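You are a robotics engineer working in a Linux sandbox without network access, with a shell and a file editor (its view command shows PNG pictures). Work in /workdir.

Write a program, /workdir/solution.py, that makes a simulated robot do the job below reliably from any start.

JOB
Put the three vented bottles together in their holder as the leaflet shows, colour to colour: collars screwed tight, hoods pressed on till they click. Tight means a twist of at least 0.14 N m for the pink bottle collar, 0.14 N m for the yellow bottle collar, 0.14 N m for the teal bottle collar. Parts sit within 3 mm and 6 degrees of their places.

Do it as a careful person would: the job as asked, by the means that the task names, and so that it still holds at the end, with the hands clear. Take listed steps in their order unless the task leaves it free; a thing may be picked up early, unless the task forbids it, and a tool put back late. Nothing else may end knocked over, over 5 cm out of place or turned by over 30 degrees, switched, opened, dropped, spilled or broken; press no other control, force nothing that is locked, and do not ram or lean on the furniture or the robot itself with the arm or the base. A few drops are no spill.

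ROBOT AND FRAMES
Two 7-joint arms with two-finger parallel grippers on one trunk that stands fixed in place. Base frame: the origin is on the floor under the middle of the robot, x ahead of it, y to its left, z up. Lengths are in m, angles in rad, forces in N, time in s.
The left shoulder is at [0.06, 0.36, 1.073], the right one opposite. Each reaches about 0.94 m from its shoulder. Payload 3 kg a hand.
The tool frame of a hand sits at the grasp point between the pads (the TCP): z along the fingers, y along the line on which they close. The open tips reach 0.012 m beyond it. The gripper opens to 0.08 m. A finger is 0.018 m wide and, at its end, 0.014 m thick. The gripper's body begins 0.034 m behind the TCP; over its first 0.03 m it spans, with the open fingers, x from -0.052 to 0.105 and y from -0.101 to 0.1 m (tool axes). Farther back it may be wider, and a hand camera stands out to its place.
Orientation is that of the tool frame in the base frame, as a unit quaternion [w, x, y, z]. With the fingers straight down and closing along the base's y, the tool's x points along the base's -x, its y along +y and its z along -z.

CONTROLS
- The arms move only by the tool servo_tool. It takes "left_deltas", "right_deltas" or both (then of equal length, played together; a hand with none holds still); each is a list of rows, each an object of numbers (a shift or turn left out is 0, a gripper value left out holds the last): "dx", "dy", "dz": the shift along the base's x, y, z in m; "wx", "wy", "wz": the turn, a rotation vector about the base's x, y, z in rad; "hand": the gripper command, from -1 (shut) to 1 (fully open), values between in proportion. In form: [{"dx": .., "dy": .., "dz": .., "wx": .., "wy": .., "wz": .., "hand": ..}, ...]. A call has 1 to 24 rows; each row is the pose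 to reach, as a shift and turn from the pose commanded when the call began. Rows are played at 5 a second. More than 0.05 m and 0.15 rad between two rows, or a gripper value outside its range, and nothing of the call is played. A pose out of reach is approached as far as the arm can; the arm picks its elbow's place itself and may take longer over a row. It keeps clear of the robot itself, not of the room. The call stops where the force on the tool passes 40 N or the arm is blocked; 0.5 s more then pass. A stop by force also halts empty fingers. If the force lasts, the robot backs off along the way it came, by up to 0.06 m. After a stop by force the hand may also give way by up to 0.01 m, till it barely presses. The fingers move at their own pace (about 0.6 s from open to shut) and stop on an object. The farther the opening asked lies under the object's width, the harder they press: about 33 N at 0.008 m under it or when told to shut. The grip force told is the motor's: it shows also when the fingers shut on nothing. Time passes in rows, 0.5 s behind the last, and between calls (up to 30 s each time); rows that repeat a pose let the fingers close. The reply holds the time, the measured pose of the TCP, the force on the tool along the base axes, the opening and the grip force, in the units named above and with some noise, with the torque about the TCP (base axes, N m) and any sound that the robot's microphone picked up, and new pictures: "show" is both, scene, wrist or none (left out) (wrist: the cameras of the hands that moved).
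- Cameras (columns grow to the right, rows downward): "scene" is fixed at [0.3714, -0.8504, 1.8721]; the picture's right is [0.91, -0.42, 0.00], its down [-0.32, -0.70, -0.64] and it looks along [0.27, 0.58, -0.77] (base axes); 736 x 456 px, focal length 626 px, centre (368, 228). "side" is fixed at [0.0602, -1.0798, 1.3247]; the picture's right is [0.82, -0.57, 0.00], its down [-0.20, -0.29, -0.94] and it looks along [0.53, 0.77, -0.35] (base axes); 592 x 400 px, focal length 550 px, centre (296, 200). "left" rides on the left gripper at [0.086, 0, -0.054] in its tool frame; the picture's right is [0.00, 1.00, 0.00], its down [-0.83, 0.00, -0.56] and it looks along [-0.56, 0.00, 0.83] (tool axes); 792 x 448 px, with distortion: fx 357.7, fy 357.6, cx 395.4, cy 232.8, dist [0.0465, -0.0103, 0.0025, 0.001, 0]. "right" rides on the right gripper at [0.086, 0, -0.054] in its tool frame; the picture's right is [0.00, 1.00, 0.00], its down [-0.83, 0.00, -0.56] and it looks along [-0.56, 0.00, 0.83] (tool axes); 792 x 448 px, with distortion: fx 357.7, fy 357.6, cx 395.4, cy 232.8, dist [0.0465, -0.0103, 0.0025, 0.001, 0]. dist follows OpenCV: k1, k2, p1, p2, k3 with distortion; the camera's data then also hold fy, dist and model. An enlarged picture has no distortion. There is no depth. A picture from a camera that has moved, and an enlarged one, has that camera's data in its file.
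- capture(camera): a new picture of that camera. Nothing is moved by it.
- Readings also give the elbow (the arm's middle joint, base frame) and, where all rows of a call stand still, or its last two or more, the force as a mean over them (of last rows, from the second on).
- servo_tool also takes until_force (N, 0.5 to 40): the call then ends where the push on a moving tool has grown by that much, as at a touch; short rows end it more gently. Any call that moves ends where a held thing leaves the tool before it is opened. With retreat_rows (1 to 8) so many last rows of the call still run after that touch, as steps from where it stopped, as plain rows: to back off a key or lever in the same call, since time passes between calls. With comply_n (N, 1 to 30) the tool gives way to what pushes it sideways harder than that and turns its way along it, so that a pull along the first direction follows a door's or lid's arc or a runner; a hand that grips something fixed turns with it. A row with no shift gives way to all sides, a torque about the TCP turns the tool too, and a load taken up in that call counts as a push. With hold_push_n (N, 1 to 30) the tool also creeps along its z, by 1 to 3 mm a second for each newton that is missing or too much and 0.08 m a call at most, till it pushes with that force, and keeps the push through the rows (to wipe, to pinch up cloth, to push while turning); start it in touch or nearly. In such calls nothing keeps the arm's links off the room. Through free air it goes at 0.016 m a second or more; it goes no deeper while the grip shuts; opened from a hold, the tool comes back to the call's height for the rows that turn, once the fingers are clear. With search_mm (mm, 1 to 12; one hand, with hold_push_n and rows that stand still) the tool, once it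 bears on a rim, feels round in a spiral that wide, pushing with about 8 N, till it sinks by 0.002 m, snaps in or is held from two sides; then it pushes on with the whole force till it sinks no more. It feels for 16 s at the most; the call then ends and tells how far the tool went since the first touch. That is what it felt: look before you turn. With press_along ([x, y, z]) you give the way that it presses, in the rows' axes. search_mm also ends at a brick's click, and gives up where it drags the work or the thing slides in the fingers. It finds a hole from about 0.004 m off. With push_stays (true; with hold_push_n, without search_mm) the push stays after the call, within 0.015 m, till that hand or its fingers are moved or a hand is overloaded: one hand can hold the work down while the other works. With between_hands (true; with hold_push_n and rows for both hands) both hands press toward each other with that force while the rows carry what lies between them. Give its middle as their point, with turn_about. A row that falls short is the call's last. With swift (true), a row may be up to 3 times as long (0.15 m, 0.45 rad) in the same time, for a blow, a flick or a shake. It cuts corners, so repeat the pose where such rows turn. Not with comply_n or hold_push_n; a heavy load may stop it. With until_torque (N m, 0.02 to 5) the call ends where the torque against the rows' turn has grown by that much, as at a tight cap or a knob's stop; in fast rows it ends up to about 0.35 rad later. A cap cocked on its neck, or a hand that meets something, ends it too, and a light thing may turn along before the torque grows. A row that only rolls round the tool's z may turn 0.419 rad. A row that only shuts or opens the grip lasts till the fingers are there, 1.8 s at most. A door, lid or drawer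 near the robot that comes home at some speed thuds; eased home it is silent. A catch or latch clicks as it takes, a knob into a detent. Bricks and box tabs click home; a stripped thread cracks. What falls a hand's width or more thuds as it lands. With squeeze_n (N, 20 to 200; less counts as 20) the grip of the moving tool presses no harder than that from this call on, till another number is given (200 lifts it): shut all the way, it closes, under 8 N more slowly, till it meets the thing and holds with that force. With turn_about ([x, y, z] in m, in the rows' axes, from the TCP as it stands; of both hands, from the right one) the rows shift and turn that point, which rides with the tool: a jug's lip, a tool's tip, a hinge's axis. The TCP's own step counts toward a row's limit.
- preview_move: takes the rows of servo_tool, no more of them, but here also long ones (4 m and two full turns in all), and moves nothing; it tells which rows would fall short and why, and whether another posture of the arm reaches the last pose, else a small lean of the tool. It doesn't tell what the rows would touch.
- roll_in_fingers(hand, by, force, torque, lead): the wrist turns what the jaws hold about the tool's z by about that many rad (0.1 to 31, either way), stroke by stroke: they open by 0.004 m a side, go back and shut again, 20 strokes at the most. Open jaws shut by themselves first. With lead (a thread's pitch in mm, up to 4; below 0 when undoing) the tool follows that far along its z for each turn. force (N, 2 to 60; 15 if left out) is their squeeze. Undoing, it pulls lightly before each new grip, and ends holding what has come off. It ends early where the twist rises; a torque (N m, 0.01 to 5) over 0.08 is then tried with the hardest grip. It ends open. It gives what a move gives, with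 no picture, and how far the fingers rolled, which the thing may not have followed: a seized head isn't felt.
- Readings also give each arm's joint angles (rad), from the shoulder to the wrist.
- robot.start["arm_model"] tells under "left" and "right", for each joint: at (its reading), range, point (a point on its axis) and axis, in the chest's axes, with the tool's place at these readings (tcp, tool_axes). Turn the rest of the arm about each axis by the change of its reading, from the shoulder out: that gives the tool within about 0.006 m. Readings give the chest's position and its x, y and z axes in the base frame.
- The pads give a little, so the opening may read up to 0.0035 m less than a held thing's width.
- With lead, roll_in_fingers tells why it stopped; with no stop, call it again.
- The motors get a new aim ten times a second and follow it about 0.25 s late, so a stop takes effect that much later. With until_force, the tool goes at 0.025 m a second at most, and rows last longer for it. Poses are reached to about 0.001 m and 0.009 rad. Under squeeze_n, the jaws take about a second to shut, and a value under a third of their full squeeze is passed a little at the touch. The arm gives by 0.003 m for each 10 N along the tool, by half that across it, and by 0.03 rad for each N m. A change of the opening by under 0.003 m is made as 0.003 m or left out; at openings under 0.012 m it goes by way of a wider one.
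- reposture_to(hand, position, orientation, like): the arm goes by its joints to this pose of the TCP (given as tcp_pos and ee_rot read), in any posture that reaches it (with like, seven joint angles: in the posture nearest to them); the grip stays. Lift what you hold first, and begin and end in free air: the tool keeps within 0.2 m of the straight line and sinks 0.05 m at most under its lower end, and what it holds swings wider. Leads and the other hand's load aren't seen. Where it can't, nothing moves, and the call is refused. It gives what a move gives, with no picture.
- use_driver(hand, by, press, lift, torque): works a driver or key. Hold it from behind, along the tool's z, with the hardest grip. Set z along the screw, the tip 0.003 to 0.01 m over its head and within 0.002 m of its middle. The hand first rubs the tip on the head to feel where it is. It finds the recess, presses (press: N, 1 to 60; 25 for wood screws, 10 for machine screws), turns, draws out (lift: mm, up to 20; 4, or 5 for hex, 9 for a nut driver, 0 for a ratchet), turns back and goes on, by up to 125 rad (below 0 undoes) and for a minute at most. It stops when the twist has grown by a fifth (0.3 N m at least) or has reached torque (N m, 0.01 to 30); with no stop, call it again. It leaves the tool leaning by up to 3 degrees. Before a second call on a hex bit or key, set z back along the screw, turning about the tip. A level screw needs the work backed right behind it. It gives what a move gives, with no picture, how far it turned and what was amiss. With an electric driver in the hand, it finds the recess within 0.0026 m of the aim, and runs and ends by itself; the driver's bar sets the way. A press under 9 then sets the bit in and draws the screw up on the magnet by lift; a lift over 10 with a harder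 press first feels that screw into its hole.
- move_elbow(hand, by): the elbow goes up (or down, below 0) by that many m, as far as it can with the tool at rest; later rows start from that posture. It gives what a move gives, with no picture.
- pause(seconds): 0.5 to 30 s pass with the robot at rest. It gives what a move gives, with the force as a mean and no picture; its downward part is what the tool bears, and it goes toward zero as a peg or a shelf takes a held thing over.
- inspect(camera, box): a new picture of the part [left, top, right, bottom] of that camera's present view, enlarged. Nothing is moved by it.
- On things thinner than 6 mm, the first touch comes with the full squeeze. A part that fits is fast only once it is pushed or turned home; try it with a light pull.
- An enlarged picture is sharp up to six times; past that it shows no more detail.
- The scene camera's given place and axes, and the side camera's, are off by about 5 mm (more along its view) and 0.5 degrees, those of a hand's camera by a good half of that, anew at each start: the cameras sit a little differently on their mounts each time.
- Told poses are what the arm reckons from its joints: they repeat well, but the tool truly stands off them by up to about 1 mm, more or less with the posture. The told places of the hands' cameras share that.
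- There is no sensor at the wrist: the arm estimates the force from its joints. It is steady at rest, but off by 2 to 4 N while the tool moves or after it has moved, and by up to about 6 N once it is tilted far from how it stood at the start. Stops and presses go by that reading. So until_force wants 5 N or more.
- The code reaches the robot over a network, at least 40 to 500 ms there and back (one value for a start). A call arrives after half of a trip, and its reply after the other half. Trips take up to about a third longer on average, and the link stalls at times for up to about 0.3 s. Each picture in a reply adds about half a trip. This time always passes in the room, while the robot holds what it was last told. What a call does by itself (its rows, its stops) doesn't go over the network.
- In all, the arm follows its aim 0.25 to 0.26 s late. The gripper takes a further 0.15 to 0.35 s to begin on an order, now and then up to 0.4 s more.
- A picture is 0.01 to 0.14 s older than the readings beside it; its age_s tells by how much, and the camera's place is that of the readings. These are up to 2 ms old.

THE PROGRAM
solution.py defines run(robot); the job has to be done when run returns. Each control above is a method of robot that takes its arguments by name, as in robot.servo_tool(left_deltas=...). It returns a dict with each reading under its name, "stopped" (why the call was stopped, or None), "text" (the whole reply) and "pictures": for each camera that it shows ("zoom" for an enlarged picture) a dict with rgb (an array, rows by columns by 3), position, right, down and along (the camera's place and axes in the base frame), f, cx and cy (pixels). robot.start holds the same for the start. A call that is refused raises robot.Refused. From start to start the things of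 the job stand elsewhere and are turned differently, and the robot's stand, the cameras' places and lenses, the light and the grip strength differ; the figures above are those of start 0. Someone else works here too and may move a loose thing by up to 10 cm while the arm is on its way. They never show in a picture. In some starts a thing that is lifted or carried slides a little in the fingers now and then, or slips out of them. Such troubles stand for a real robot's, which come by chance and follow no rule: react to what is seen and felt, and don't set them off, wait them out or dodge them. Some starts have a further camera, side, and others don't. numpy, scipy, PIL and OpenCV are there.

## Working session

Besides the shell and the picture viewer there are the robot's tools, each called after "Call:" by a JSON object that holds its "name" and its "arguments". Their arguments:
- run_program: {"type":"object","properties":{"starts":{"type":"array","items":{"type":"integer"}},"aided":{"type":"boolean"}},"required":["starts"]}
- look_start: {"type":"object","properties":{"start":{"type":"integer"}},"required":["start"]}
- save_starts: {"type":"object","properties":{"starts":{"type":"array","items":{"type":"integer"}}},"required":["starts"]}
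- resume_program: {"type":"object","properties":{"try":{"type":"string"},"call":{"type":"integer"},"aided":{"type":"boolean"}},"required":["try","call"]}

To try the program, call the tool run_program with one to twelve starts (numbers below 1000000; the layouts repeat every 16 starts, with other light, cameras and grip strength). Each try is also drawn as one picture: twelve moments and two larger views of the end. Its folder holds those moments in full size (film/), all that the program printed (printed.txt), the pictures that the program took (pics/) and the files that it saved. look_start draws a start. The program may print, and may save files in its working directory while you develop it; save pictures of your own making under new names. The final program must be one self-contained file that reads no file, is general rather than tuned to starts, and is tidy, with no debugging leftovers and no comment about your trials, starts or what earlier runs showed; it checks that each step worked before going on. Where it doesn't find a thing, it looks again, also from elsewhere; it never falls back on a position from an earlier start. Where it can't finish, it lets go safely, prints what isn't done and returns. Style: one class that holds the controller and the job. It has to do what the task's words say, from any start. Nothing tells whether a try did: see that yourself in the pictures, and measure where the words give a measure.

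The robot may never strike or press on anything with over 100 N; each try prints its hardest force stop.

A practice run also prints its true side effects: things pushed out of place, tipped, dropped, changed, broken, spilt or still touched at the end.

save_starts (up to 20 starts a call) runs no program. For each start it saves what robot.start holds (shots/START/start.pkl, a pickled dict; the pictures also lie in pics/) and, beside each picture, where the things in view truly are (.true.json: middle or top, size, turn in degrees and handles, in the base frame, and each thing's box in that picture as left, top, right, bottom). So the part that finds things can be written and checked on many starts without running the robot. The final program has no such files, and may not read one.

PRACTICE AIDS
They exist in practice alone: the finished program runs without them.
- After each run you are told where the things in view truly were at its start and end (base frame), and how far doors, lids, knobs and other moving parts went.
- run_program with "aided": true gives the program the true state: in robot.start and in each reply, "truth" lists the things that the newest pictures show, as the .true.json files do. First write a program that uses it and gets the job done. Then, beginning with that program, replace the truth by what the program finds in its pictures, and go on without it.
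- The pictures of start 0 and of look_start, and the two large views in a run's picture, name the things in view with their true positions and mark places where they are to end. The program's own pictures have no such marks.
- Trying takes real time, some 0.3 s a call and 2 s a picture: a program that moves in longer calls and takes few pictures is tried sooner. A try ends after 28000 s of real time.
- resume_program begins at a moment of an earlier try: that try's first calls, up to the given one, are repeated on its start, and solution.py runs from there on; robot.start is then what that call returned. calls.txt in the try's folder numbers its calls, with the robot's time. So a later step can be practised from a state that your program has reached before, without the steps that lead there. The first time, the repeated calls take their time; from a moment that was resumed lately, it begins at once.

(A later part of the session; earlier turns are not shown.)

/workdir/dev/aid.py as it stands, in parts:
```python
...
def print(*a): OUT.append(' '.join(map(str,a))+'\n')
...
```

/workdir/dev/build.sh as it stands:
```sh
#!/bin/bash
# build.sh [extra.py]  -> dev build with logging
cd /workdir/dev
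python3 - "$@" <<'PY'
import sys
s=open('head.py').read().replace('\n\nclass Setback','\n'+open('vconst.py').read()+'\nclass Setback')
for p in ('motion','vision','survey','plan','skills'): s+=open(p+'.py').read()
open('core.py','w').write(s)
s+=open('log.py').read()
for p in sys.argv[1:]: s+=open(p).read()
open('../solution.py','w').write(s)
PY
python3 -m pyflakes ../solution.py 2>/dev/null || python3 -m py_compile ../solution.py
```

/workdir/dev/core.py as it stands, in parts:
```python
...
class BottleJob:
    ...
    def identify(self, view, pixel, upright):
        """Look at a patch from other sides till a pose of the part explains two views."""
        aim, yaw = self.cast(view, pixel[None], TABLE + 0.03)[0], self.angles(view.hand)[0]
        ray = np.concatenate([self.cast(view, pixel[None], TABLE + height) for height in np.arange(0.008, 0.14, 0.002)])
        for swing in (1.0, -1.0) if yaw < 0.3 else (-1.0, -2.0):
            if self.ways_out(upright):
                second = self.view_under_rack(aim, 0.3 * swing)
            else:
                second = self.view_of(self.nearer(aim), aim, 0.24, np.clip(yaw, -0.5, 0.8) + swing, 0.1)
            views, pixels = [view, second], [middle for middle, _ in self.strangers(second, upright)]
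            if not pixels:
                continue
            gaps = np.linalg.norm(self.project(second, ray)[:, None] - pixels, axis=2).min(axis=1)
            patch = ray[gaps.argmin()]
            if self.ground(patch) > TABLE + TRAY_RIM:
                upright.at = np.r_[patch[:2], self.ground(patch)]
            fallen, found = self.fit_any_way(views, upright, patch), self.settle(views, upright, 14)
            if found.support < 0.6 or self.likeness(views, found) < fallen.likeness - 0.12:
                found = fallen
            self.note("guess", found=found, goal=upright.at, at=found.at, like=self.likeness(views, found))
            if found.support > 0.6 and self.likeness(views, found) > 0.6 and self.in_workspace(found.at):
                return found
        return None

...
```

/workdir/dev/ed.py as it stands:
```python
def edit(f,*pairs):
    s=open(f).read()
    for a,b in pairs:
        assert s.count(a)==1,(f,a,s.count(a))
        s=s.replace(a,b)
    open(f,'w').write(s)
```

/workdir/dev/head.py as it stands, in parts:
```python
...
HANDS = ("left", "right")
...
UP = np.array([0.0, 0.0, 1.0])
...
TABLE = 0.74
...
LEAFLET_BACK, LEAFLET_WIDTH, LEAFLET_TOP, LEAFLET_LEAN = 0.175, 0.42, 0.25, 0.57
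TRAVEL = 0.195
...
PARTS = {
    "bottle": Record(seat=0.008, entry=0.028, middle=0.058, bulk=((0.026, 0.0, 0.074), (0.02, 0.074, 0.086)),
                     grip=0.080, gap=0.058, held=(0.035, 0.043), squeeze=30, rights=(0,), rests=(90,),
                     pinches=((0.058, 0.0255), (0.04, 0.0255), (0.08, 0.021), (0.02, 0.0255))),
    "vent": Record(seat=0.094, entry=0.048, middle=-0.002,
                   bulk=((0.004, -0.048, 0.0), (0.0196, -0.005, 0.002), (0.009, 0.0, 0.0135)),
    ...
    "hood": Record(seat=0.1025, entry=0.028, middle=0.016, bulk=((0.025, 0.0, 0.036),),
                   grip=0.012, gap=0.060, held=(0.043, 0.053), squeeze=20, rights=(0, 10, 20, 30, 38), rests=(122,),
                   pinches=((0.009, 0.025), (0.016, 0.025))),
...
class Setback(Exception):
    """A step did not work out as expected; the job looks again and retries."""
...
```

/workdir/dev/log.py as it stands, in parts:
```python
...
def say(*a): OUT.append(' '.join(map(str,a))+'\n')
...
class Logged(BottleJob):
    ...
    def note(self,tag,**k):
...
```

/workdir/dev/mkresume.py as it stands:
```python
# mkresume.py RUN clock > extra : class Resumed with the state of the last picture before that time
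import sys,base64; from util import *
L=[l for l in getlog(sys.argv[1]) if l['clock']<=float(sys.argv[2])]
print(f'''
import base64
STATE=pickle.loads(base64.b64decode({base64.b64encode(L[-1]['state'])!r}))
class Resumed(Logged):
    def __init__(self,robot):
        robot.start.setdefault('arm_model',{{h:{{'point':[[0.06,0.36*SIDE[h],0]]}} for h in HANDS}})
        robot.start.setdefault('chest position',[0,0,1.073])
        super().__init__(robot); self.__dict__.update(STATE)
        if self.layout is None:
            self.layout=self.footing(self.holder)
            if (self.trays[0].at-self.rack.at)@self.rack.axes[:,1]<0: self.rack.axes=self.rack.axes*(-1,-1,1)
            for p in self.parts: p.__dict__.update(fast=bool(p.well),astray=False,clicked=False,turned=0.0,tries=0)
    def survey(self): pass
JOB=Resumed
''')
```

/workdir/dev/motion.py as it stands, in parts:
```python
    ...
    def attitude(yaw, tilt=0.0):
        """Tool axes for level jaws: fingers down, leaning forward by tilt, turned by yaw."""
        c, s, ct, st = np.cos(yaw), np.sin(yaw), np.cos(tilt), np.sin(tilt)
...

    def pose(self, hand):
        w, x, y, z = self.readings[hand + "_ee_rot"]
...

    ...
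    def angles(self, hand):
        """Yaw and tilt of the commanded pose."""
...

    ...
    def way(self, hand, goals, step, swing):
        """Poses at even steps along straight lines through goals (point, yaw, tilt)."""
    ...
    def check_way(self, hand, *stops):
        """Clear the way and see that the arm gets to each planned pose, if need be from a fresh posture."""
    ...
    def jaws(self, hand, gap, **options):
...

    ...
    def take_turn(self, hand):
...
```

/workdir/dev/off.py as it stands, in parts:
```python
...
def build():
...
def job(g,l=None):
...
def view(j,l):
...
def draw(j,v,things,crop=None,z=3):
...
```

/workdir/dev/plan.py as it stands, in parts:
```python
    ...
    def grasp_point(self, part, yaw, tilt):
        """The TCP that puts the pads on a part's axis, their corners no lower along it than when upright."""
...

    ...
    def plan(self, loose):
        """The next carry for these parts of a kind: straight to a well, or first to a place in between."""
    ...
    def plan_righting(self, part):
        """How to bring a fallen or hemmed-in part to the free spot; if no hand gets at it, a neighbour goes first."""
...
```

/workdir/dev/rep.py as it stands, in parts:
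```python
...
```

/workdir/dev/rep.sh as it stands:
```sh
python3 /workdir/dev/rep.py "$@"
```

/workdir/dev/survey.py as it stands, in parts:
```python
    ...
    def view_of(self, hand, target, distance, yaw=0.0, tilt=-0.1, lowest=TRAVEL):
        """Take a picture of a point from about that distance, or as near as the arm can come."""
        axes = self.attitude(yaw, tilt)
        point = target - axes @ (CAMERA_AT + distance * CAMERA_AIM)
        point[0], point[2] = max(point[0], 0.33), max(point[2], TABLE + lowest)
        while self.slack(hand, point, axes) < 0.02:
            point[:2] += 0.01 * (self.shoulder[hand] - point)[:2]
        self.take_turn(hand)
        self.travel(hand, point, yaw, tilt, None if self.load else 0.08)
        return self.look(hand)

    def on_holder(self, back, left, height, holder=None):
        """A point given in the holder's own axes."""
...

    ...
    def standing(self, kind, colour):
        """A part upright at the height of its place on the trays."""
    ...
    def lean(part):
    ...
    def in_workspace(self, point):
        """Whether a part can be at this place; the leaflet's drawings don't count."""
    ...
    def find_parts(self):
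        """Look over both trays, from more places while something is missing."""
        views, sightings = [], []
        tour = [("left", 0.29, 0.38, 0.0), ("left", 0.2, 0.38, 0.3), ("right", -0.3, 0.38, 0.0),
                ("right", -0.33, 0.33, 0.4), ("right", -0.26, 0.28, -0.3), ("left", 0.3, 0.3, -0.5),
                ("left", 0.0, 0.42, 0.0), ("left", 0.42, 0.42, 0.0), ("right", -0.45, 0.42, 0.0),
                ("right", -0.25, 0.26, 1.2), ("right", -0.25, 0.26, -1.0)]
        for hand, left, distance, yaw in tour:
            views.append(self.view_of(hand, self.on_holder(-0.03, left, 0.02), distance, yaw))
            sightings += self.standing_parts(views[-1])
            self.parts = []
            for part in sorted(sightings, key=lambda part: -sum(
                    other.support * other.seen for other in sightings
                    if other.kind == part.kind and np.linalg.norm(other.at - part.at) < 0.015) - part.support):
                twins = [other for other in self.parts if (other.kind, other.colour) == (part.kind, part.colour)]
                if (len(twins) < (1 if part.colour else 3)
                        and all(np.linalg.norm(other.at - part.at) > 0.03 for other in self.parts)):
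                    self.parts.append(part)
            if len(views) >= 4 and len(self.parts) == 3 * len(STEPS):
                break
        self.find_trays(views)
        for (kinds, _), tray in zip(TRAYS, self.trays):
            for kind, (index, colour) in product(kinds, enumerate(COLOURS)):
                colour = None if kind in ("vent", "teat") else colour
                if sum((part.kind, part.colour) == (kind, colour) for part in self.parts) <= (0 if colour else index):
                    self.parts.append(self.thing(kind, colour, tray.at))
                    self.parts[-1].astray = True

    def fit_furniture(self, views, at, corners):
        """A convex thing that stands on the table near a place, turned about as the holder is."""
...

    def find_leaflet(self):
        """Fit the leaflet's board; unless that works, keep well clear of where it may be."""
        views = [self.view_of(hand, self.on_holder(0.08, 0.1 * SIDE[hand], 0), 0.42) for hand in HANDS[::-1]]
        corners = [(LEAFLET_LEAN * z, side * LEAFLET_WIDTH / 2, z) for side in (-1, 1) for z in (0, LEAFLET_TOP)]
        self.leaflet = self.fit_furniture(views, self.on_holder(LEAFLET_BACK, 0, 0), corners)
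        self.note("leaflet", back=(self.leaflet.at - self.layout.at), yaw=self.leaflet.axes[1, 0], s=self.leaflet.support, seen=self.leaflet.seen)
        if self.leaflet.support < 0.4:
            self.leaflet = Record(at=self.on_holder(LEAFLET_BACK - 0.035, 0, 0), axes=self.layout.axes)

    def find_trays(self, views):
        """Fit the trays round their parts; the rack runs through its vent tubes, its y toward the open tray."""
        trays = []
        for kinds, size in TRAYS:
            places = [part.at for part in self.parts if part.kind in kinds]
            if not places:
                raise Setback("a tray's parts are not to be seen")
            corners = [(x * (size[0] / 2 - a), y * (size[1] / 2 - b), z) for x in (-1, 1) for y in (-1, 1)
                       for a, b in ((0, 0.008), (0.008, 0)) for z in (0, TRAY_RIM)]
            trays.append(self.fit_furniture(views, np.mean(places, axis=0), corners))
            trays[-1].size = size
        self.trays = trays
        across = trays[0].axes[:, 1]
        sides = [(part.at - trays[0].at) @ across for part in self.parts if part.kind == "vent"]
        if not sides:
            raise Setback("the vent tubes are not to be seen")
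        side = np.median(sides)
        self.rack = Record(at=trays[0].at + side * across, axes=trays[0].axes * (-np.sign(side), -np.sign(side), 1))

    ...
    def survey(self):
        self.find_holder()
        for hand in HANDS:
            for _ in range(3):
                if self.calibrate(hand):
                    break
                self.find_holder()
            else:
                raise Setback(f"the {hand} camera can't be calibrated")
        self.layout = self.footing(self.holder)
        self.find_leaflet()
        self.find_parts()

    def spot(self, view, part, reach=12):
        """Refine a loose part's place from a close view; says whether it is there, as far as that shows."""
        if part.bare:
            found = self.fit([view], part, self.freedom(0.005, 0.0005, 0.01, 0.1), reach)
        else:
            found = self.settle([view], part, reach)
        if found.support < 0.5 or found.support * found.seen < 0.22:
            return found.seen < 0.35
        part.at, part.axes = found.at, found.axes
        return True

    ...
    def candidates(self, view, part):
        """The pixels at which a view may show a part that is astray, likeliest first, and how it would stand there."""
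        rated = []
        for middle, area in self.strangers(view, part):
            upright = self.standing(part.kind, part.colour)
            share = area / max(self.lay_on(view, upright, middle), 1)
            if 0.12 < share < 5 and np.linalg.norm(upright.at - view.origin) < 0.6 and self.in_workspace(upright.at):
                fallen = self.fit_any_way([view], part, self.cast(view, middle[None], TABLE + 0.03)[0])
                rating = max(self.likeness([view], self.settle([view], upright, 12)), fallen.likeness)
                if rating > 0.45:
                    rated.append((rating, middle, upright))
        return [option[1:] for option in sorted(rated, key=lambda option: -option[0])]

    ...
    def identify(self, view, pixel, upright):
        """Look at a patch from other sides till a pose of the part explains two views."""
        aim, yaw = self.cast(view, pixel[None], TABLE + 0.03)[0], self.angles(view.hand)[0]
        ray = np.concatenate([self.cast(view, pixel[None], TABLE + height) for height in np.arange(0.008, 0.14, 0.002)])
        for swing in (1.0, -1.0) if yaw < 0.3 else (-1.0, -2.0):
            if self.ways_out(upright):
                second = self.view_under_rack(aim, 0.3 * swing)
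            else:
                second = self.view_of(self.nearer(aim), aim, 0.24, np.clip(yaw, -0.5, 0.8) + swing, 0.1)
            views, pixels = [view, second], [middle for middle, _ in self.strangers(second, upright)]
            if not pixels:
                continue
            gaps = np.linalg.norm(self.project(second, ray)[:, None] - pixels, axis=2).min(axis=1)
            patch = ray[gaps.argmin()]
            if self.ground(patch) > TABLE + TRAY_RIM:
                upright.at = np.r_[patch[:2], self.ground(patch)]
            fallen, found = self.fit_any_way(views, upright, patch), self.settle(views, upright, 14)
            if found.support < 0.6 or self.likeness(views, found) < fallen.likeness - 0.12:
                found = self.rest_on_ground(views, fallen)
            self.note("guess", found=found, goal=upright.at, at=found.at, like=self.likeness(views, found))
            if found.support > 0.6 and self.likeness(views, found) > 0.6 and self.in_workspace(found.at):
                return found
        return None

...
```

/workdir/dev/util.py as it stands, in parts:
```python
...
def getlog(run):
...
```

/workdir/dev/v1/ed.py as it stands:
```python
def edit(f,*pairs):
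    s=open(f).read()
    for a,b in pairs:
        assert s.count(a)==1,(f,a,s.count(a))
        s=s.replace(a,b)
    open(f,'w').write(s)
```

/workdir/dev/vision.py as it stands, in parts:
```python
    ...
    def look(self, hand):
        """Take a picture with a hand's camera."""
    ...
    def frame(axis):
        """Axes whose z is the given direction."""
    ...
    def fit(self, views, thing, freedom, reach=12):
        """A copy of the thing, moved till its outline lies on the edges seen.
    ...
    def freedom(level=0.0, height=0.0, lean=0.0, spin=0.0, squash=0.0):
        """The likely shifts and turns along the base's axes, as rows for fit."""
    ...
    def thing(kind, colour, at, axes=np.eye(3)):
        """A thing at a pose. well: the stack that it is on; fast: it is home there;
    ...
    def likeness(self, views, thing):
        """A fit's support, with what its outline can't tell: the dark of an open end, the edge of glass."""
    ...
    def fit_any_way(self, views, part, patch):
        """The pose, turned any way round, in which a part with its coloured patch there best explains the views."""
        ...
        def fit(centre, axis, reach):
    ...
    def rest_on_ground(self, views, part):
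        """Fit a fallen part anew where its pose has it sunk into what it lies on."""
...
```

View /tmp/s.png

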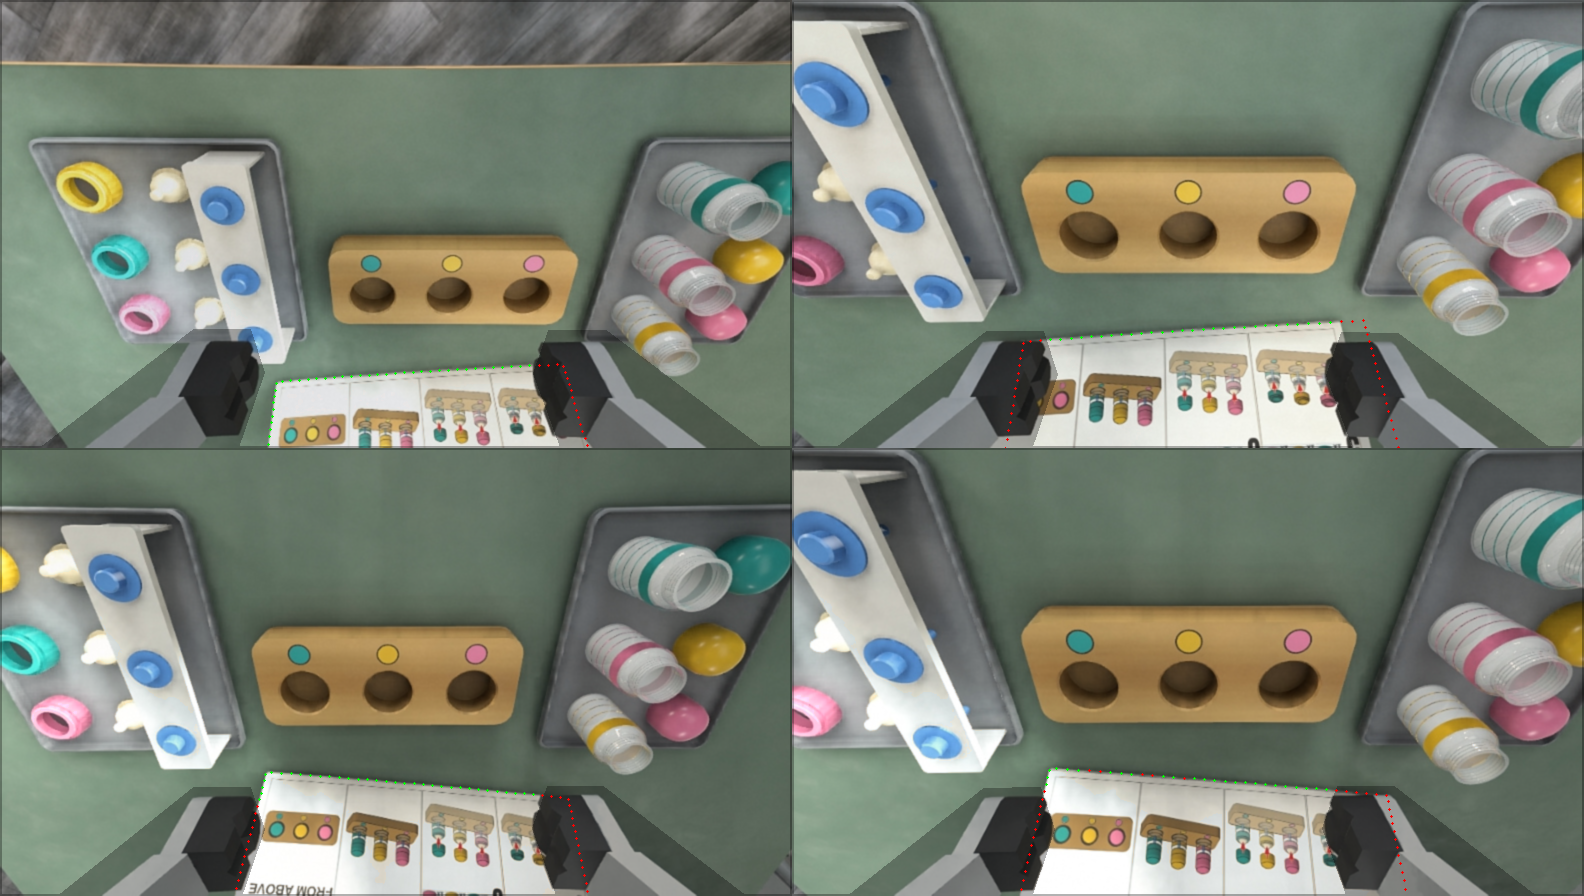

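```bash
cd /workdir/dev; python3 - <<'EOF'
from ed import edit
import re
s=open('survey.py').read()
a=s.index('    def find_leaflet(self):'); b=s.index('    def find_trays(self, views):')
s=s[:a]+'''    def find_leaflet(self, views):
        """Fit the leaflet's board; till that has worked, it counts as standing nearer than it can."""
        corners = [(LEAFLET_LEAN * z, side * LEAFLET_WIDTH / 2, z) for side in (-1, 1) for z in (0, LEAFLET_TOP)]
        found = self.fit_furniture(views, self.on_holder(LEAFLET_BACK, 0, 0), corners)
        self.note("leaflet", back=found.at - self.layout.at, yaw=found.axes[1, 0], s=found.support)
        if found.support > 0.4:
            self.leaflet = found

'''+s[b:]
open('survey.py','w').write(s)
edit('survey.py',('''        self.find_leaflet()
''','''        self.leaflet = Record(at=self.on_holder(LEAFLET_BACK - 0.035, 0, 0), axes=self.layout.axes)
'''),('''        self.find_trays(views)
''','''        self.find_leaflet(views)
        self.find_trays(views)
'''))
edit('skills.py',('''        self.take_turn(hand)
        middle = np.clip(0.0, plan.end, plan.start)
''','''        self.check_way(hand, *[Record(point=self.grasp_point(collar, yaw, tilt), yaw=yaw, tilt=tilt)
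                               for yaw in (plan.start, plan.end)])
        middle = np.clip(0.0, plan.end, plan.start)
'''))
EOF
cat > t_fix.py <<'EOF'
from off import *
g=build(); UP=g['UP']; T=g['TABLE']; R=g['Record']
def prep(run,i):
    L=getlog(run); l=L[i]; st=l['state']; V=[]
    for m in [m for m in L if 'find_parts' in m['stack']][:4]:
        m=dict(m,state=st); j=job(g,m); V.append(view(j,m))
    j=job(g,l); keep=j.parts,j.rack; j.parts=[]; j.rack=None; j.find_leaflet(V); j.parts,j.rack=keep
    return L,j
def show(j,part):
    t=time.time()
    try: q=j.plan_righting(part); print('   right',q.part.kind,q.hand,'c%.1f yaw%.2f tilt%.2f h%.3f -> %d'%(q.cost,q.yaw,q.tilt,q.height,q.release.degrees),'%.0fs'%(time.time()-t))
    except g['Setback'] as e: print('   ',e)
# hood upside down
L,j=prep('035_start50',146); part=[p for p in j.parts if p.astray][0]
V=[view(j,L[i]) for i in (146,147)]
f=j.fit_any_way(V,part,np.array([0.676,0.336,0.765])); print('hood',f.at.round(4),j.lean(f),f.support)
f=j.rest_on_ground(V,f); print('rested',f.at.round(4),j.lean(f),f.support,j.likeness(V,f))
v=view(j,L[148]); print('spot',j.spot(v,f),f.at.round(4),j.lean(f))
part.at,part.axes,part.bare,part.astray=f.at,f.axes,True,False; show(j,part)
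# bottle at the leaflet
L,j=prep('035_start51',32); part=[p for p in j.parts if p.astray][0]
for i in (32,33,34): print('bottle cands',i,[(px.round(),u.at.round(3)) for px,u in j.candidates(view(j,L[i]),part)])
V=[view(j,L[i]) for i in (32,33)]; f=j.rest_on_ground(V,j.fit_any_way(V,part,np.array([0.87,0.29,0.78]))); print(f.at.round(4),j.lean(f),f.support,j.in_workspace(f.at))
part.at,part.axes,part.bare,part.astray=f.at,f.axes,True,False; show(j,part)
# teat at the leaflet
L=getlog('035_start53'); i0=[i for i,l in enumerate(L) if l['clock']>426][0]
L,j=prep('035_start53',i0); part=[p for p in j.parts if p.astray][0]; ok=[]
for i in range(i0,i0+14):
    if L[i]['stack'][-2]!='search_views' and L[i]['stack'][-1]!='search_views' and 'identify' in L[i]['stack']: continue
    c=j.candidates(view(j,L[i]),part); print('teat cands',i,[(u.at[:2].round(3).tolist()) for px,u in c])
    if any(np.linalg.norm(u.at[:2]-(0.714,-0.106))<0.03 for px,u in c): ok.append(i)
V=[view(j,L[i]) for i in ok[:2]]; f=j.rest_on_ground(V,j.fit_any_way(V,part,np.array([0.714,-0.106,0.755]))); print(f.at.round(4),j.lean(f),f.support,j.in_workspace(f.at))
part.at,part.axes,part.bare,part.astray=f.at,f.axes,True,False; show(j,part)
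EOF
python3 t_fix.py 2>&1 | cut -c1-200
```

```text
hood [0.6734 0.3351 0.7749] 2.9490624988749845 0.75
rested [0.6714 0.3336 0.7808] 2.9593848678298036 0.5238095238095238 0.5825595238095238
spot True [0.6736 0.3358 0.7807] 2.9608133384099142
   right hood left c12.5 yaw-2.35 tilt0.52 h0.009 -> 122 15s
bottle cands 32 [(array([464., 322.]), array([0.864, 0.296, 0.744]))]
bottle cands 33 [(array([331., 338.]), array([0.866, 0.296, 0.744]))]
bottle cands 34 [(array([570., 234.]), array([0.866, 0.294, 0.744]))]
[0.8439 0.2393 0.7648] 1.5726035129955838 0.8611111111111112 True
    no hand gets at it
teat cands 80 [[0.719, -0.099], [0.719, -0.099], [0.579, 0.041], [0.579, 0.041]]
teat cands 85 [[0.391, -0.098], [0.444, -0.323], [0.444, -0.323], [0.72, -0.085], [0.593, -0.096], [0.72, -0.085], [0.684, -0.096], [0.481, -0.096], [0.458, -0.141], [0.458, -0.141]]
teat cands 92 [[0.717, -0.097], [0.717, -0.097], [0.582, 0.05], [0.582, 0.05]]
[ 0.7046 -0.0934  0.7603] 2.0427458997147703 0.84 True
   right teat right c21.5 yaw2.36 tilt-0.61 h0.004 -> 117 18s
```

```bash
cd /workdir/dev; cat > t_fix2.py <<'EOF'
from off import *
g=build(); UP=g['UP']; T=g['TABLE']; R=g['Record']
L=getlog('035_start50'); j=job(g,L[146]); part=[p for p in j.parts if p.astray][0]
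V=[view(j,L[i]) for i in (146,147)]
f=j.fit_any_way(V,part,np.array([0.676,0.336,0.765]))
t=j.thing('hood','teal',(0.676,0.336,0.78),j.frame(-UP)); t.bare=True
t=j.fit(V,t,j.freedom(0.005,0.0002,0.001,0.1),12); print(t.at,t.support,j.likeness(V,t),f.likeness)
ims=[np.hstack([draw(j,v,[x],crop=110,z=4) for v in V]) for x in (f,t)]
cv2.imwrite('/tmp/s.png',np.hstack(ims))
EOF
python3 t_fix2.py
```

```text
[0.67406903 0.33626785 0.77998372] 0.43243243243243246 0.8224324324324325 0.915
```

View /tmp/s.png

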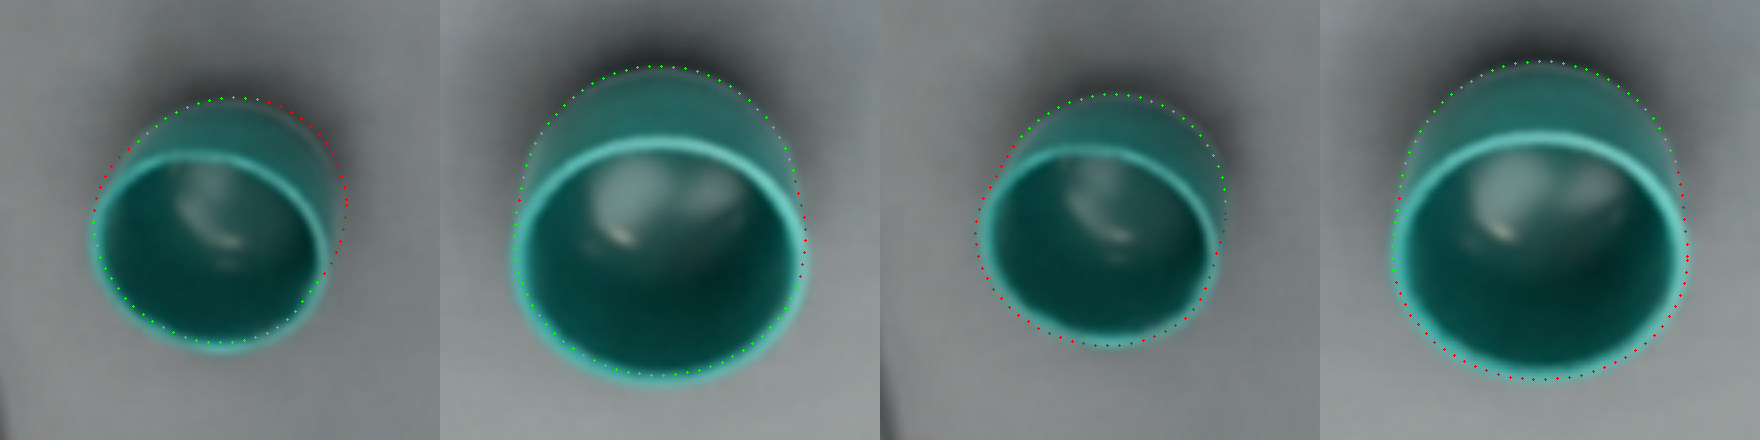

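```bash
cd /workdir/dev; python3 - <<'EOF'
from ed import edit
edit('survey.py',
('''                found = self.rest_on_ground(views, fallen)
''','''                found = fallen
'''),
('''and self.in_workspace(found.at):
                return found
''','''and self.in_workspace(found.at):
                return self.rest_on_ground(views, found) if found.bare else found
'''),
('if found.support < 0.5 or found.support * found.seen < 0.22:','if found.support < (0.33 if part.bare else 0.5) or found.support * found.seen < 0.22:'),
('''            upright = self.standing(part.kind, part.colour)
            share =''','''            if any(np.linalg.norm(middle - other) < 8 for _, other, _ in rated):
                continue
            upright = self.standing(part.kind, part.colour)
            share ='''))
EOF
python3 mkresume.py 035_start50 1423 > /tmp/res.py; ./build.sh /tmp/res.py; awk '$2>1418 && $2<1430' ../runs/035_start50/calls.txt; awk '$2>421 && $2<430' ../runs/035_start53/calls.txt
```

```text
733 1419.0 s servo_tool
734 1422.7 s servo_tool
735 1423.7 s servo_tool
736 1424.9 s servo_tool
737 1426.5 s servo_tool
738 1428.9 s servo_tool
739 1429.1 s capture
285 421.3 s servo_tool
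286 423.2 s servo_tool
287 424.7 s servo_tool
288 425.6 s servo_tool
289 426.9 s servo_tool
290 428.5 s servo_tool
```

```bash
cd /workdir/dev; python3 - <<'EOF'
from ed import edit
edit('mkresume.py',("    def survey(self): pass\n","""        if self.leaflet is None: self.leaflet=Record(at=self.on_holder(0.172,0,0),axes=self.layout.axes)
        for t in self.trays:
            if t.kind=='tray': t.kind='furniture'; t.corners=np.array([(x*(t.size[0]/2-a),y*(t.size[1]/2-b),z) for x in (-1,1) for y in (-1,1) for a,b in ((0,0.008),(0.008,0)) for z in (0,0.014)])
        for h,q in (('left',[0.278,0.003,0.103,2.258,-0.002,0.878,0.38]),('right',[0.08,-0.483,0.079,2.594,0.042,1.031,0.127])): robot.start[h+'_joint angles']=q
        for p in self.parts:
            if p.astray: p.at=self.aim[min(HANDS,key=self.opening)][0].copy(); self.fell=True
    def survey(self): pass
"""))
EOF
python3 mkresume.py 035_start50 1423 > /tmp/res.py; ./build.sh /tmp/res.py
```

```text
(no output)
```

Call:
{"name": "resume_program", "arguments": {"try": "035_start50", "call": 735, "aided": true}}

```text
start 50: the program ran to its end; ended at 2114 s after 236 calls; force stops 0; side effects: none; picture: runs/036_start50/film.png
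truly, at the start (base frame, m): bamboo bottle holder middle [0.746, 0.085, 0.758], turned -94.0 degrees; pink vented bottle middle [0.716, 0.318, 0.787], turned -90.0 degrees; blue vent tube middle [0.631, -0.148, 0.78], turned -90.0 degrees; latex teat middle [0.631, -0.223, 0.761], turned -90.0 degrees; yellow vented bottle middle [0.801, 0.318, 0.787], turned -90.0 degrees; blue vent tube middle [0.716, -0.148, 0.78], turned -90.0 degrees; latex teat middle [0.716, -0.223, 0.761], turned -90.0 degrees; teal vented bottle middle [0.631, 0.318, 0.787], turned -90.0 degrees; blue vent tube middle [0.801, -0.148, 0.78], turned -90.0 degrees; latex teat middle [0.801, -0.223, 0.761], turned -90.0 degrees; pink bottle collar middle [0.801, -0.301, 0.755], turned -135.0 degrees; pink bottle hood middle [0.801, 0.411, 0.762], turned -135.0 degrees; yellow bottle collar middle [0.631, -0.301, 0.755], turned -135.0 degrees; yellow bottle hood middle [0.716, 0.411, 0.762], turned -135.0 degrees; teal bottle collar middle [0.716, -0.301, 0.755], turned -135.0 degrees; teal bottle hood middle [0.631, 0.411, 0.762], turned -135.0 degrees
truly, at the end (base frame, m): bamboo bottle holder middle [0.748, 0.085, 0.758], turned -94.0 degrees; pink vented bottle middle [0.765, 0.174, 0.791], turned -107.0 degrees; blue vent tube middle [0.765, 0.174, 0.816], turned -103.0 degrees; latex teat middle [0.764, 0.174, 0.853], turned -84.0 degrees; yellow vented bottle middle [0.759, 0.084, 0.791], turned -117.0 degrees; blue vent tube middle [0.758, 0.085, 0.816], turned 116.0 degrees; latex teat middle [0.758, 0.085, 0.853], turned -145.0 degrees; teal vented bottle middle [0.753, -0.006, 0.791], turned -114.0 degrees; blue vent tube middle [0.754, -0.006, 0.816], turned -114.0 degrees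; latex teat middle [0.754, -0.006, 0.853], turned -123.0 degrees; pink bottle collar middle [0.765, 0.174, 0.836], turned -61.0 degrees; pink bottle hood middle [0.765, 0.174, 0.859], turned -90.0 degrees; yellow bottle collar middle [0.759, 0.084, 0.836], turned -44.0 degrees; yellow bottle hood middle [0.759, 0.084, 0.859], turned -92.0 degrees; teal bottle collar middle [0.753, -0.006, 0.836], turned -43.0 degrees; teal bottle hood middle [0.603, 0.01, 0.758], turned -138.0 degrees
pink bottle: done
yellow bottle: done
teal bottle: not done: hood
```

```bash
cd /workdir/dev; ./rep.sh 036 20; python3 mkresume.py 035_start53 425 > /tmp/res.py; ./build.sh /tmp/res.py
```

```text
== 036_start50 pink: done;yellow: done;teal: not done: hood; cpu 242.
[1430] guess lean3.025 s0.72/1.00 err(-0.4 1.5 -4.7) tt180 at=[0.6735 0.3374 0.7752] like=0.9079
[1430] right teal hood left c12.5 yaw0.31 tilt-0.70 h0.009 d0.004 -> 122 yaw-3.86 tilt0.21 z0.774
[1497] guess lean3.069 s0.88/1.00 err(0.3 1.4 -3.7) tt180 at=[0.6066 0.0211 0.7723] like=1.1809
[1497] right teal hood right c12.9 yaw1.04 tilt0.52 h0.009 d0.004 -> 122 yaw0.39 tilt-0.41 z0.773
[1538] !! right [0.606, 0.0196, 0.7707] 0.0487 [] stopped in row 1 (right hand): the held thing left the tool; the commanded pose is no
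[1563] guess lean3.095 s0.93/1.00 err(0.2 0.4 -3.4) tt180 at=[0.6034 0.0085 0.7726] like=1.2479
[1563] right teal hood left c12.9 yaw-1.84 tilt-0.79 h0.009 d0.004 -> 122 yaw-3.86 tilt0.19 z0.774
[1603] !! left [0.602, 0.007, 0.7705] 0.0459 [] stopped in row 1 (left hand): the held thing left the tool; the commanded pose is now t
[1630] guess lean3.044 s0.92/1.00 err(0.8 1.6 -4.1) tt180 at=[0.6059 0.0219 0.7718] like=1.2146
[1630] right teal hood right c12.7 yaw1.56 tilt0.52 h0.009 d0.004 -> 122 yaw0.39 tilt-0.41 z0.773
[1666] SETBACK why=stopped in row 5 (right hand): the force on the tool changed by as much as was asked; the 
[1681] guess lean3.085 s0.92/1.00 err(0.8 1.2 -3.4) tt180 at=[0.606  0.0222 0.7726] like=1.2334
[1681] right teal hood left c13.0 yaw0.52 tilt0.52 h0.009 d0.004 -> 122 yaw-0.66 tilt-0.44 z0.773
[1716] !! left [0.6039, 0.0222, 0.7702] 0.0487 [] stopped in row 1 (left hand): the held thing left the tool; the commanded pose is now
[1737] guess lean3.095 s0.92/1.00 err(-0.5 1.2 -2.7) tt180 at=[0.6048 0.0204 0.7733] like=1.2407
[1772] !! left [0.6038, 0.0203, 0.7708] 0.0465 [] stopped in row 1 (left hand): the held thing left the tool; the commanded pose is now
[1792] guess lean3.084 s0.90/1.00 err(0.4 1.4 -4.0) tt180 at=[0.6058 0.0224 0.772 ] like=1.2198
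[1792] right teal hood right c12.9 yaw1.04 tilt0.52 h0.009 d0.004 -> 122 yaw0.39 tilt-0.43 z0.773
   badguess 0 turned  press  lowers 0 minheld []
```

Call:
{"name": "resume_program", "arguments": {"try": "035_start53", "call": 288, "aided": true}}

```text
start 53: the program ran to its end; ended at 1081 s after 350 calls; force stops 0; side effects: none; picture: runs/037_start53/film.png
truly, at the start (base frame, m): bamboo bottle holder middle [0.57, 0.042, 0.758], turned -90.0 degrees; pink vented bottle middle [0.54, 0.282, 0.787], turned -90.0 degrees; blue vent tube middle [0.455, -0.183, 0.78], turned -90.0 degrees; latex teat middle [0.455, -0.258, 0.761], turned -90.0 degrees; yellow vented bottle middle [0.625, 0.282, 0.787], turned -90.0 degrees; blue vent tube middle [0.54, -0.183, 0.78], turned -90.0 degrees; latex teat middle [0.54, -0.258, 0.761], turned -90.0 degrees; teal vented bottle middle [0.455, 0.282, 0.787], turned -90.0 degrees; blue vent tube middle [0.625, -0.183, 0.78], turned -90.0 degrees; latex teat middle [0.625, -0.258, 0.761], turned -90.0 degrees; pink bottle collar middle [0.625, -0.336, 0.755], turned -135.0 degrees; pink bottle hood middle [0.625, 0.375, 0.762], turned -135.0 degrees; yellow bottle collar middle [0.455, -0.336, 0.755], turned -135.0 degrees; yellow bottle hood middle [0.54, 0.375, 0.762], turned -135.0 degrees; teal bottle collar middle [0.54, -0.336, 0.755], turned -135.0 degrees; teal bottle hood middle [0.455, 0.375, 0.762], turned -135.0 degrees
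truly, at the end (base frame, m): bamboo bottle holder middle [0.57, 0.042, 0.758], turned -90.0 degrees; pink vented bottle middle [0.582, 0.132, 0.791], turned -103.0 degrees; blue vent tube middle [0.582, 0.042, 0.816], turned -103.0 degrees; latex teat middle [0.582, 0.132, 0.853], turned -101.0 degrees; yellow vented bottle middle [0.582, 0.042, 0.791], turned 180.0 degrees; blue vent tube middle [0.582, 0.132, 0.816], turned -115.0 degrees; latex teat middle [0.583, -0.048, 0.853], turned -116.0 degrees; teal vented bottle middle [0.582, -0.048, 0.791], turned -103.0 degrees; blue vent tube middle [0.583, -0.048, 0.816], turned -111.0 degrees; latex teat middle [0.583, 0.042, 0.853], turned 126.0 degrees; pink bottle collar middle [0.582, 0.132, 0.836], turned 93.0 degrees; pink bottle hood middle [0.582, 0.132, 0.859], turned -178.0 degrees; yellow bottle collar middle [0.582, 0.042, 0.836], turned 87.0 degrees; yellow bottle hood middle [0.582, 0.042, 0.859], turned 180.0 degrees; teal bottle collar middle [0.582, -0.048, 0.836], turned -20.0 degrees; teal bottle hood middle [0.582, -0.048, 0.859], turned -176.0 degrees
pink bottle: done
yellow bottle: done
teal bottle: done
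```

```bash
cd /workdir/dev; ./rep.sh 037 20
```

```text
== 037_start53 pink: done;yellow: done;teal: done; cpu 47.0
[440] guess lean2.059 s0.96/1.00 err(-1.6 -0.3 1.4) tt118 at=[ 0.705  -0.0932  0.7603] like=0.9565
[471] right None teat right c22.6 yaw-0.01 tilt0.09 h0.012 d0.004 -> 118 yaw3.95 tilt0.09 z0.758
[509] !! right [0.7094, -0.1028, 0.7582] 0.0373 [] stopped in row 1 (right hand): the held thing left the tool; the commanded pose is n
[510] !! right [0.7094, -0.1029, 0.7582] 0.0327 [] stopped in row 1 (right hand): the held thing left the tool; the commanded pose is n
[549] guess lean2.049 s0.94/1.00 err(-0.6 1.5 -0.2) tt117 at=[0.4529 0.0015 0.7586] like=0.9386
[549] right None teat right c4.6 yaw-0.27 tilt0.44 h0.004 d0.004 -> 40 yaw3.75 tilt-0.92 z0.760
[571] !! right [0.4485, -0.001, 0.7606] 0.0321 [] stopped in row 1 (right hand): the held thing left the tool; the commanded pose is no
[631] guess lean0.049 s0.95/1.00 err(-0.2 -0.0 -4.4) tt0 at=[ 0.4324 -0.0065  0.7356] like=0.9504
   badguess 1 turned 9.69 9.56 9.54 press 23 23 23 lowers 8 minheld ['0.76', '0.76']
```

```bash
cd /workdir/runs; python3 - <<'EOF'
import glob,re,os
n=0
for d in sorted(glob.glob('0*')):
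    f=d+'/out.txt'
    if not os.path.exists(f): continue
    T=open(f,errors='ignore').read().split('\n'); last=''; tag=''; picks=0
    n+=1
    for t in T:
        m=re.match(r'\[(\d+)\] (\w+)',t)
        if m and m[2]=='plan': last=' '.join(t.split()[2:4])
        if m and m[2] in('pick','right','draw','lower','DROP','held'): tag=m[2]; picks+=m[2]=='pick'
        if '!!' in t and 'left the tool' in t and tag in('pick','held'): print(d,last,'pick#',picks,t[:70])
print(n)
EOF
```

```text
020_start22 pink bottle pick# 1 [82] !! left [0.652, 0.2262, 0.9347] 0.0205 [] stopped in row 4 (left 
020_start22 yellow bottle pick# 4 [142] !! left [0.7233, 0.2024, 0.9359] 0.0262 [] stopped in row 5 (lef
031_start34 yellow bottle pick# 1 [80] !! left [0.7844, 0.2268, 0.9346] 0.0 [] stopped in row 6 (left ha
032_start42 pink bottle pick# 1 [91] !! left [0.777, 0.1464, 0.9345] 0.0084 ['heard: thud'] stopped in
035_start53 yellow bottle pick# 4 [179] !! left [0.5797, 0.156, 0.9349] 0.0 [] stopped in row 8 (left ha
72
```

```bash
cd /workdir/dev; cp /tmp/res.py /tmp/res53.py; python3 mkresume.py 035_start50 1423 > /tmp/res.py; cat > x_hood.py <<'EOF'

class Hood(Resumed):
    todo=[112,100,88,70,105,95,80]
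    def set_right(self,part):
        up=self.lean(part)>2.7
        PARTS['hood'].rests=(self.todo.pop(0),) if up and self.todo else (122,)
        super().set_right(part)
        self.look(self.busy); say('[0] DROP result',[(t['tilt'],t['centre']) for t in self.truth if 'teal bottle hood' in t['name']])
JOB=Hood
EOF
./build.sh /tmp/res.py x_hood.py
```

```text
(no output)
```

Call:
{"name": "resume_program", "arguments": {"try": "035_start50", "call": 735, "aided": true}}

```text
start 50: the program ran to its end; ended at 1714 s after 123 calls; force stops 0; side effects: none; picture: runs/038_start50/film.png
truly, at the start (base frame, m): bamboo bottle holder middle [0.746, 0.085, 0.758], turned -94.0 degrees; pink vented bottle middle [0.716, 0.318, 0.787], turned -90.0 degrees; blue vent tube middle [0.631, -0.148, 0.78], turned -90.0 degrees; latex teat middle [0.631, -0.223, 0.761], turned -90.0 degrees; yellow vented bottle middle [0.801, 0.318, 0.787], turned -90.0 degrees; blue vent tube middle [0.716, -0.148, 0.78], turned -90.0 degrees; latex teat middle [0.716, -0.223, 0.761], turned -90.0 degrees; teal vented bottle middle [0.631, 0.318, 0.787], turned -90.0 degrees; blue vent tube middle [0.801, -0.148, 0.78], turned -90.0 degrees; latex teat middle [0.801, -0.223, 0.761], turned -90.0 degrees; pink bottle collar middle [0.801, -0.301, 0.755], turned -135.0 degrees; pink bottle hood middle [0.801, 0.411, 0.762], turned -135.0 degrees; yellow bottle collar middle [0.631, -0.301, 0.755], turned -135.0 degrees; yellow bottle hood middle [0.716, 0.411, 0.762], turned -135.0 degrees; teal bottle collar middle [0.716, -0.301, 0.755], turned -135.0 degrees; teal bottle hood middle [0.631, 0.411, 0.762], turned -135.0 degrees
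truly, at the end (base frame, m): bamboo bottle holder middle [0.748, 0.085, 0.758], turned -94.0 degrees; pink vented bottle middle [0.765, 0.174, 0.791], turned -107.0 degrees; blue vent tube middle [0.765, 0.174, 0.816], turned -103.0 degrees; yellow vented bottle middle [0.759, 0.084, 0.791], turned -117.0 degrees; blue vent tube middle [0.758, 0.085, 0.816], turned 116.0 degrees; teal vented bottle middle [0.753, -0.005, 0.791], turned -114.0 degrees; blue vent tube middle [0.754, -0.005, 0.816], turned -114.0 degrees; latex teat middle [0.754, -0.005, 0.853], turned -122.0 degrees; pink bottle collar middle [0.765, 0.174, 0.836], turned -61.0 degrees; pink bottle hood middle [0.765, 0.174, 0.859], turned -90.0 degrees; yellow bottle collar middle [0.759, 0.084, 0.836], turned -44.0 degrees; yellow bottle hood middle [0.759, 0.084, 0.859], turned -92.0 degrees; teal bottle collar middle [0.753, -0.005, 0.836], turned -43.0 degrees; teal bottle hood middle [0.753, -0.005, 0.859], turned 64.0 degrees; grey bottle tray middle [0.716, 0.363, 0.747], turned -90.0 degrees
pink bottle: done
yellow bottle: done
teal bottle: done
```

```bash
cd /workdir/dev; grep -E "right|DROP|SETBACK|pinch|Error" ../runs/038_start50/out.txt | grep -v '!!' | cut -c1-130 | head -40
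```

```text
[1430] right teal hood left c12.3 yaw0.83 tilt-0.87 h0.009 d0.004 -> 112 yaw-3.86 tilt0.15 z0.772
[1457] pinch F[-0.5, -0.8, -0.4] z0.7746 o0.0484 g13.0 
[1473] pinch F[-1.8, 0.9, 2.1] z0.7717 o0.0484 g13.9 
[0] DROP result [(180, [0.605, 0.024, 0.758])]
[1488] right teal hood right c13.3 yaw1.56 tilt0.52 h0.009 d0.004 -> 100 yaw1.99 tilt-0.79 z0.769
[1527] pinch F[0.5, -1.0, -0.5] z0.7707 o0.0484 g12.7 
[1537] pinch F[0.5, -1.9, 0.0] z0.7699 o0.0484 g12.7 TOUCH
[0] DROP result [(180, [0.629, -0.008, 0.758])]
[1559] right teal hood right c14.1 yaw0.78 tilt0.52 h0.009 d0.004 -> 88 yaw1.99 tilt-1.01 z0.767
[1590] pinch F[0.1, -0.9, 1.4] z0.7711 o0.0479 g10.3 
[1603] pinch F[0.9, -2.4, 1.4] z0.767 o0.0479 g10.1 
[0] DROP result [(90, [0.614, 0.017, 0.765])]
[1620] right teal hood right c2.4 yaw2.01 tilt0.26 h0.009 d0.004 -> 30 yaw3.59 tilt-0.78 z0.763
[1639] pinch F[-0.1, -1.1, 0.0] z0.7686 o0.0482 g9.7 
[1651] pinch F[1.2, 0.0, 2.1] z0.7628 o0.0482 g9.9 
[0] DROP result [(0, [0.596, 0.0, 0.758])]
[1670] plan teal hood [0.595 0.    0.74 ] lean0.00 c0.0 right -> teal pick -0.01 0.00 put -0.03 0.00
```

```bash
cd /workdir/dev; python3 - <<'EOF'
from ed import edit
edit('head.py',('rests=(122,)','rests=(86,)'))
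EOF
cat > x_bottle.py <<'EOF'

class BottleDrops(Logged):
    """practice only: every bottle is let go of once, in motion; the run ends when the bottles are in"""
    rng=None
    def waiting(self):
        parts=super().waiting()
        return parts if parts and (parts[0].astray or parts[0].kind=='bottle') else []
    def put(self,plan):
        if self.rng is None: self.rng=np.random.default_rng(int(abs(self.holder[0])*1e7)%9973+SEED); self.done=set()
        if plan.part.kind=='bottle' and plan.part.colour not in self.done:
            self.done.add(plan.part.colour)
            hand=plan.hand; start=self.aim[hand][0]; y,t=self.angles(hand); H=TABLE+TRAVEL
            goal=plan.goal-self.attitude(plan.put.yaw,plan.put.tilt)@plan.offset
            poses=self.way(hand,[(np.r_[start[:2],H],y,t),(np.r_[goal[:2],H],plan.put.yaw,plan.put.tilt)],0.04,0.14)[:24]
            rows=self.rows(hand,poses); k=int(self.rng.integers(1,min(6,len(rows)-1)))
            rows=[dict(r,hand=0.05/0.04-1) if i>=k else r for i,r in enumerate(rows)]
            self.readings.update(self.robot.servo_tool(**{hand+'_deltas':rows})); self.aim[hand]=self.pose(hand); self.jaws(hand,0.0)
            say('[%.0f] DROP'%self.readings['clock'],plan.part.colour,'row',k,'of',len(rows))
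            raise Setback('injected')
        return super().put(plan)
SEED=0
JOB=BottleDrops
EOF
./build.sh x_bottle.py
```

```text
(no output)
```

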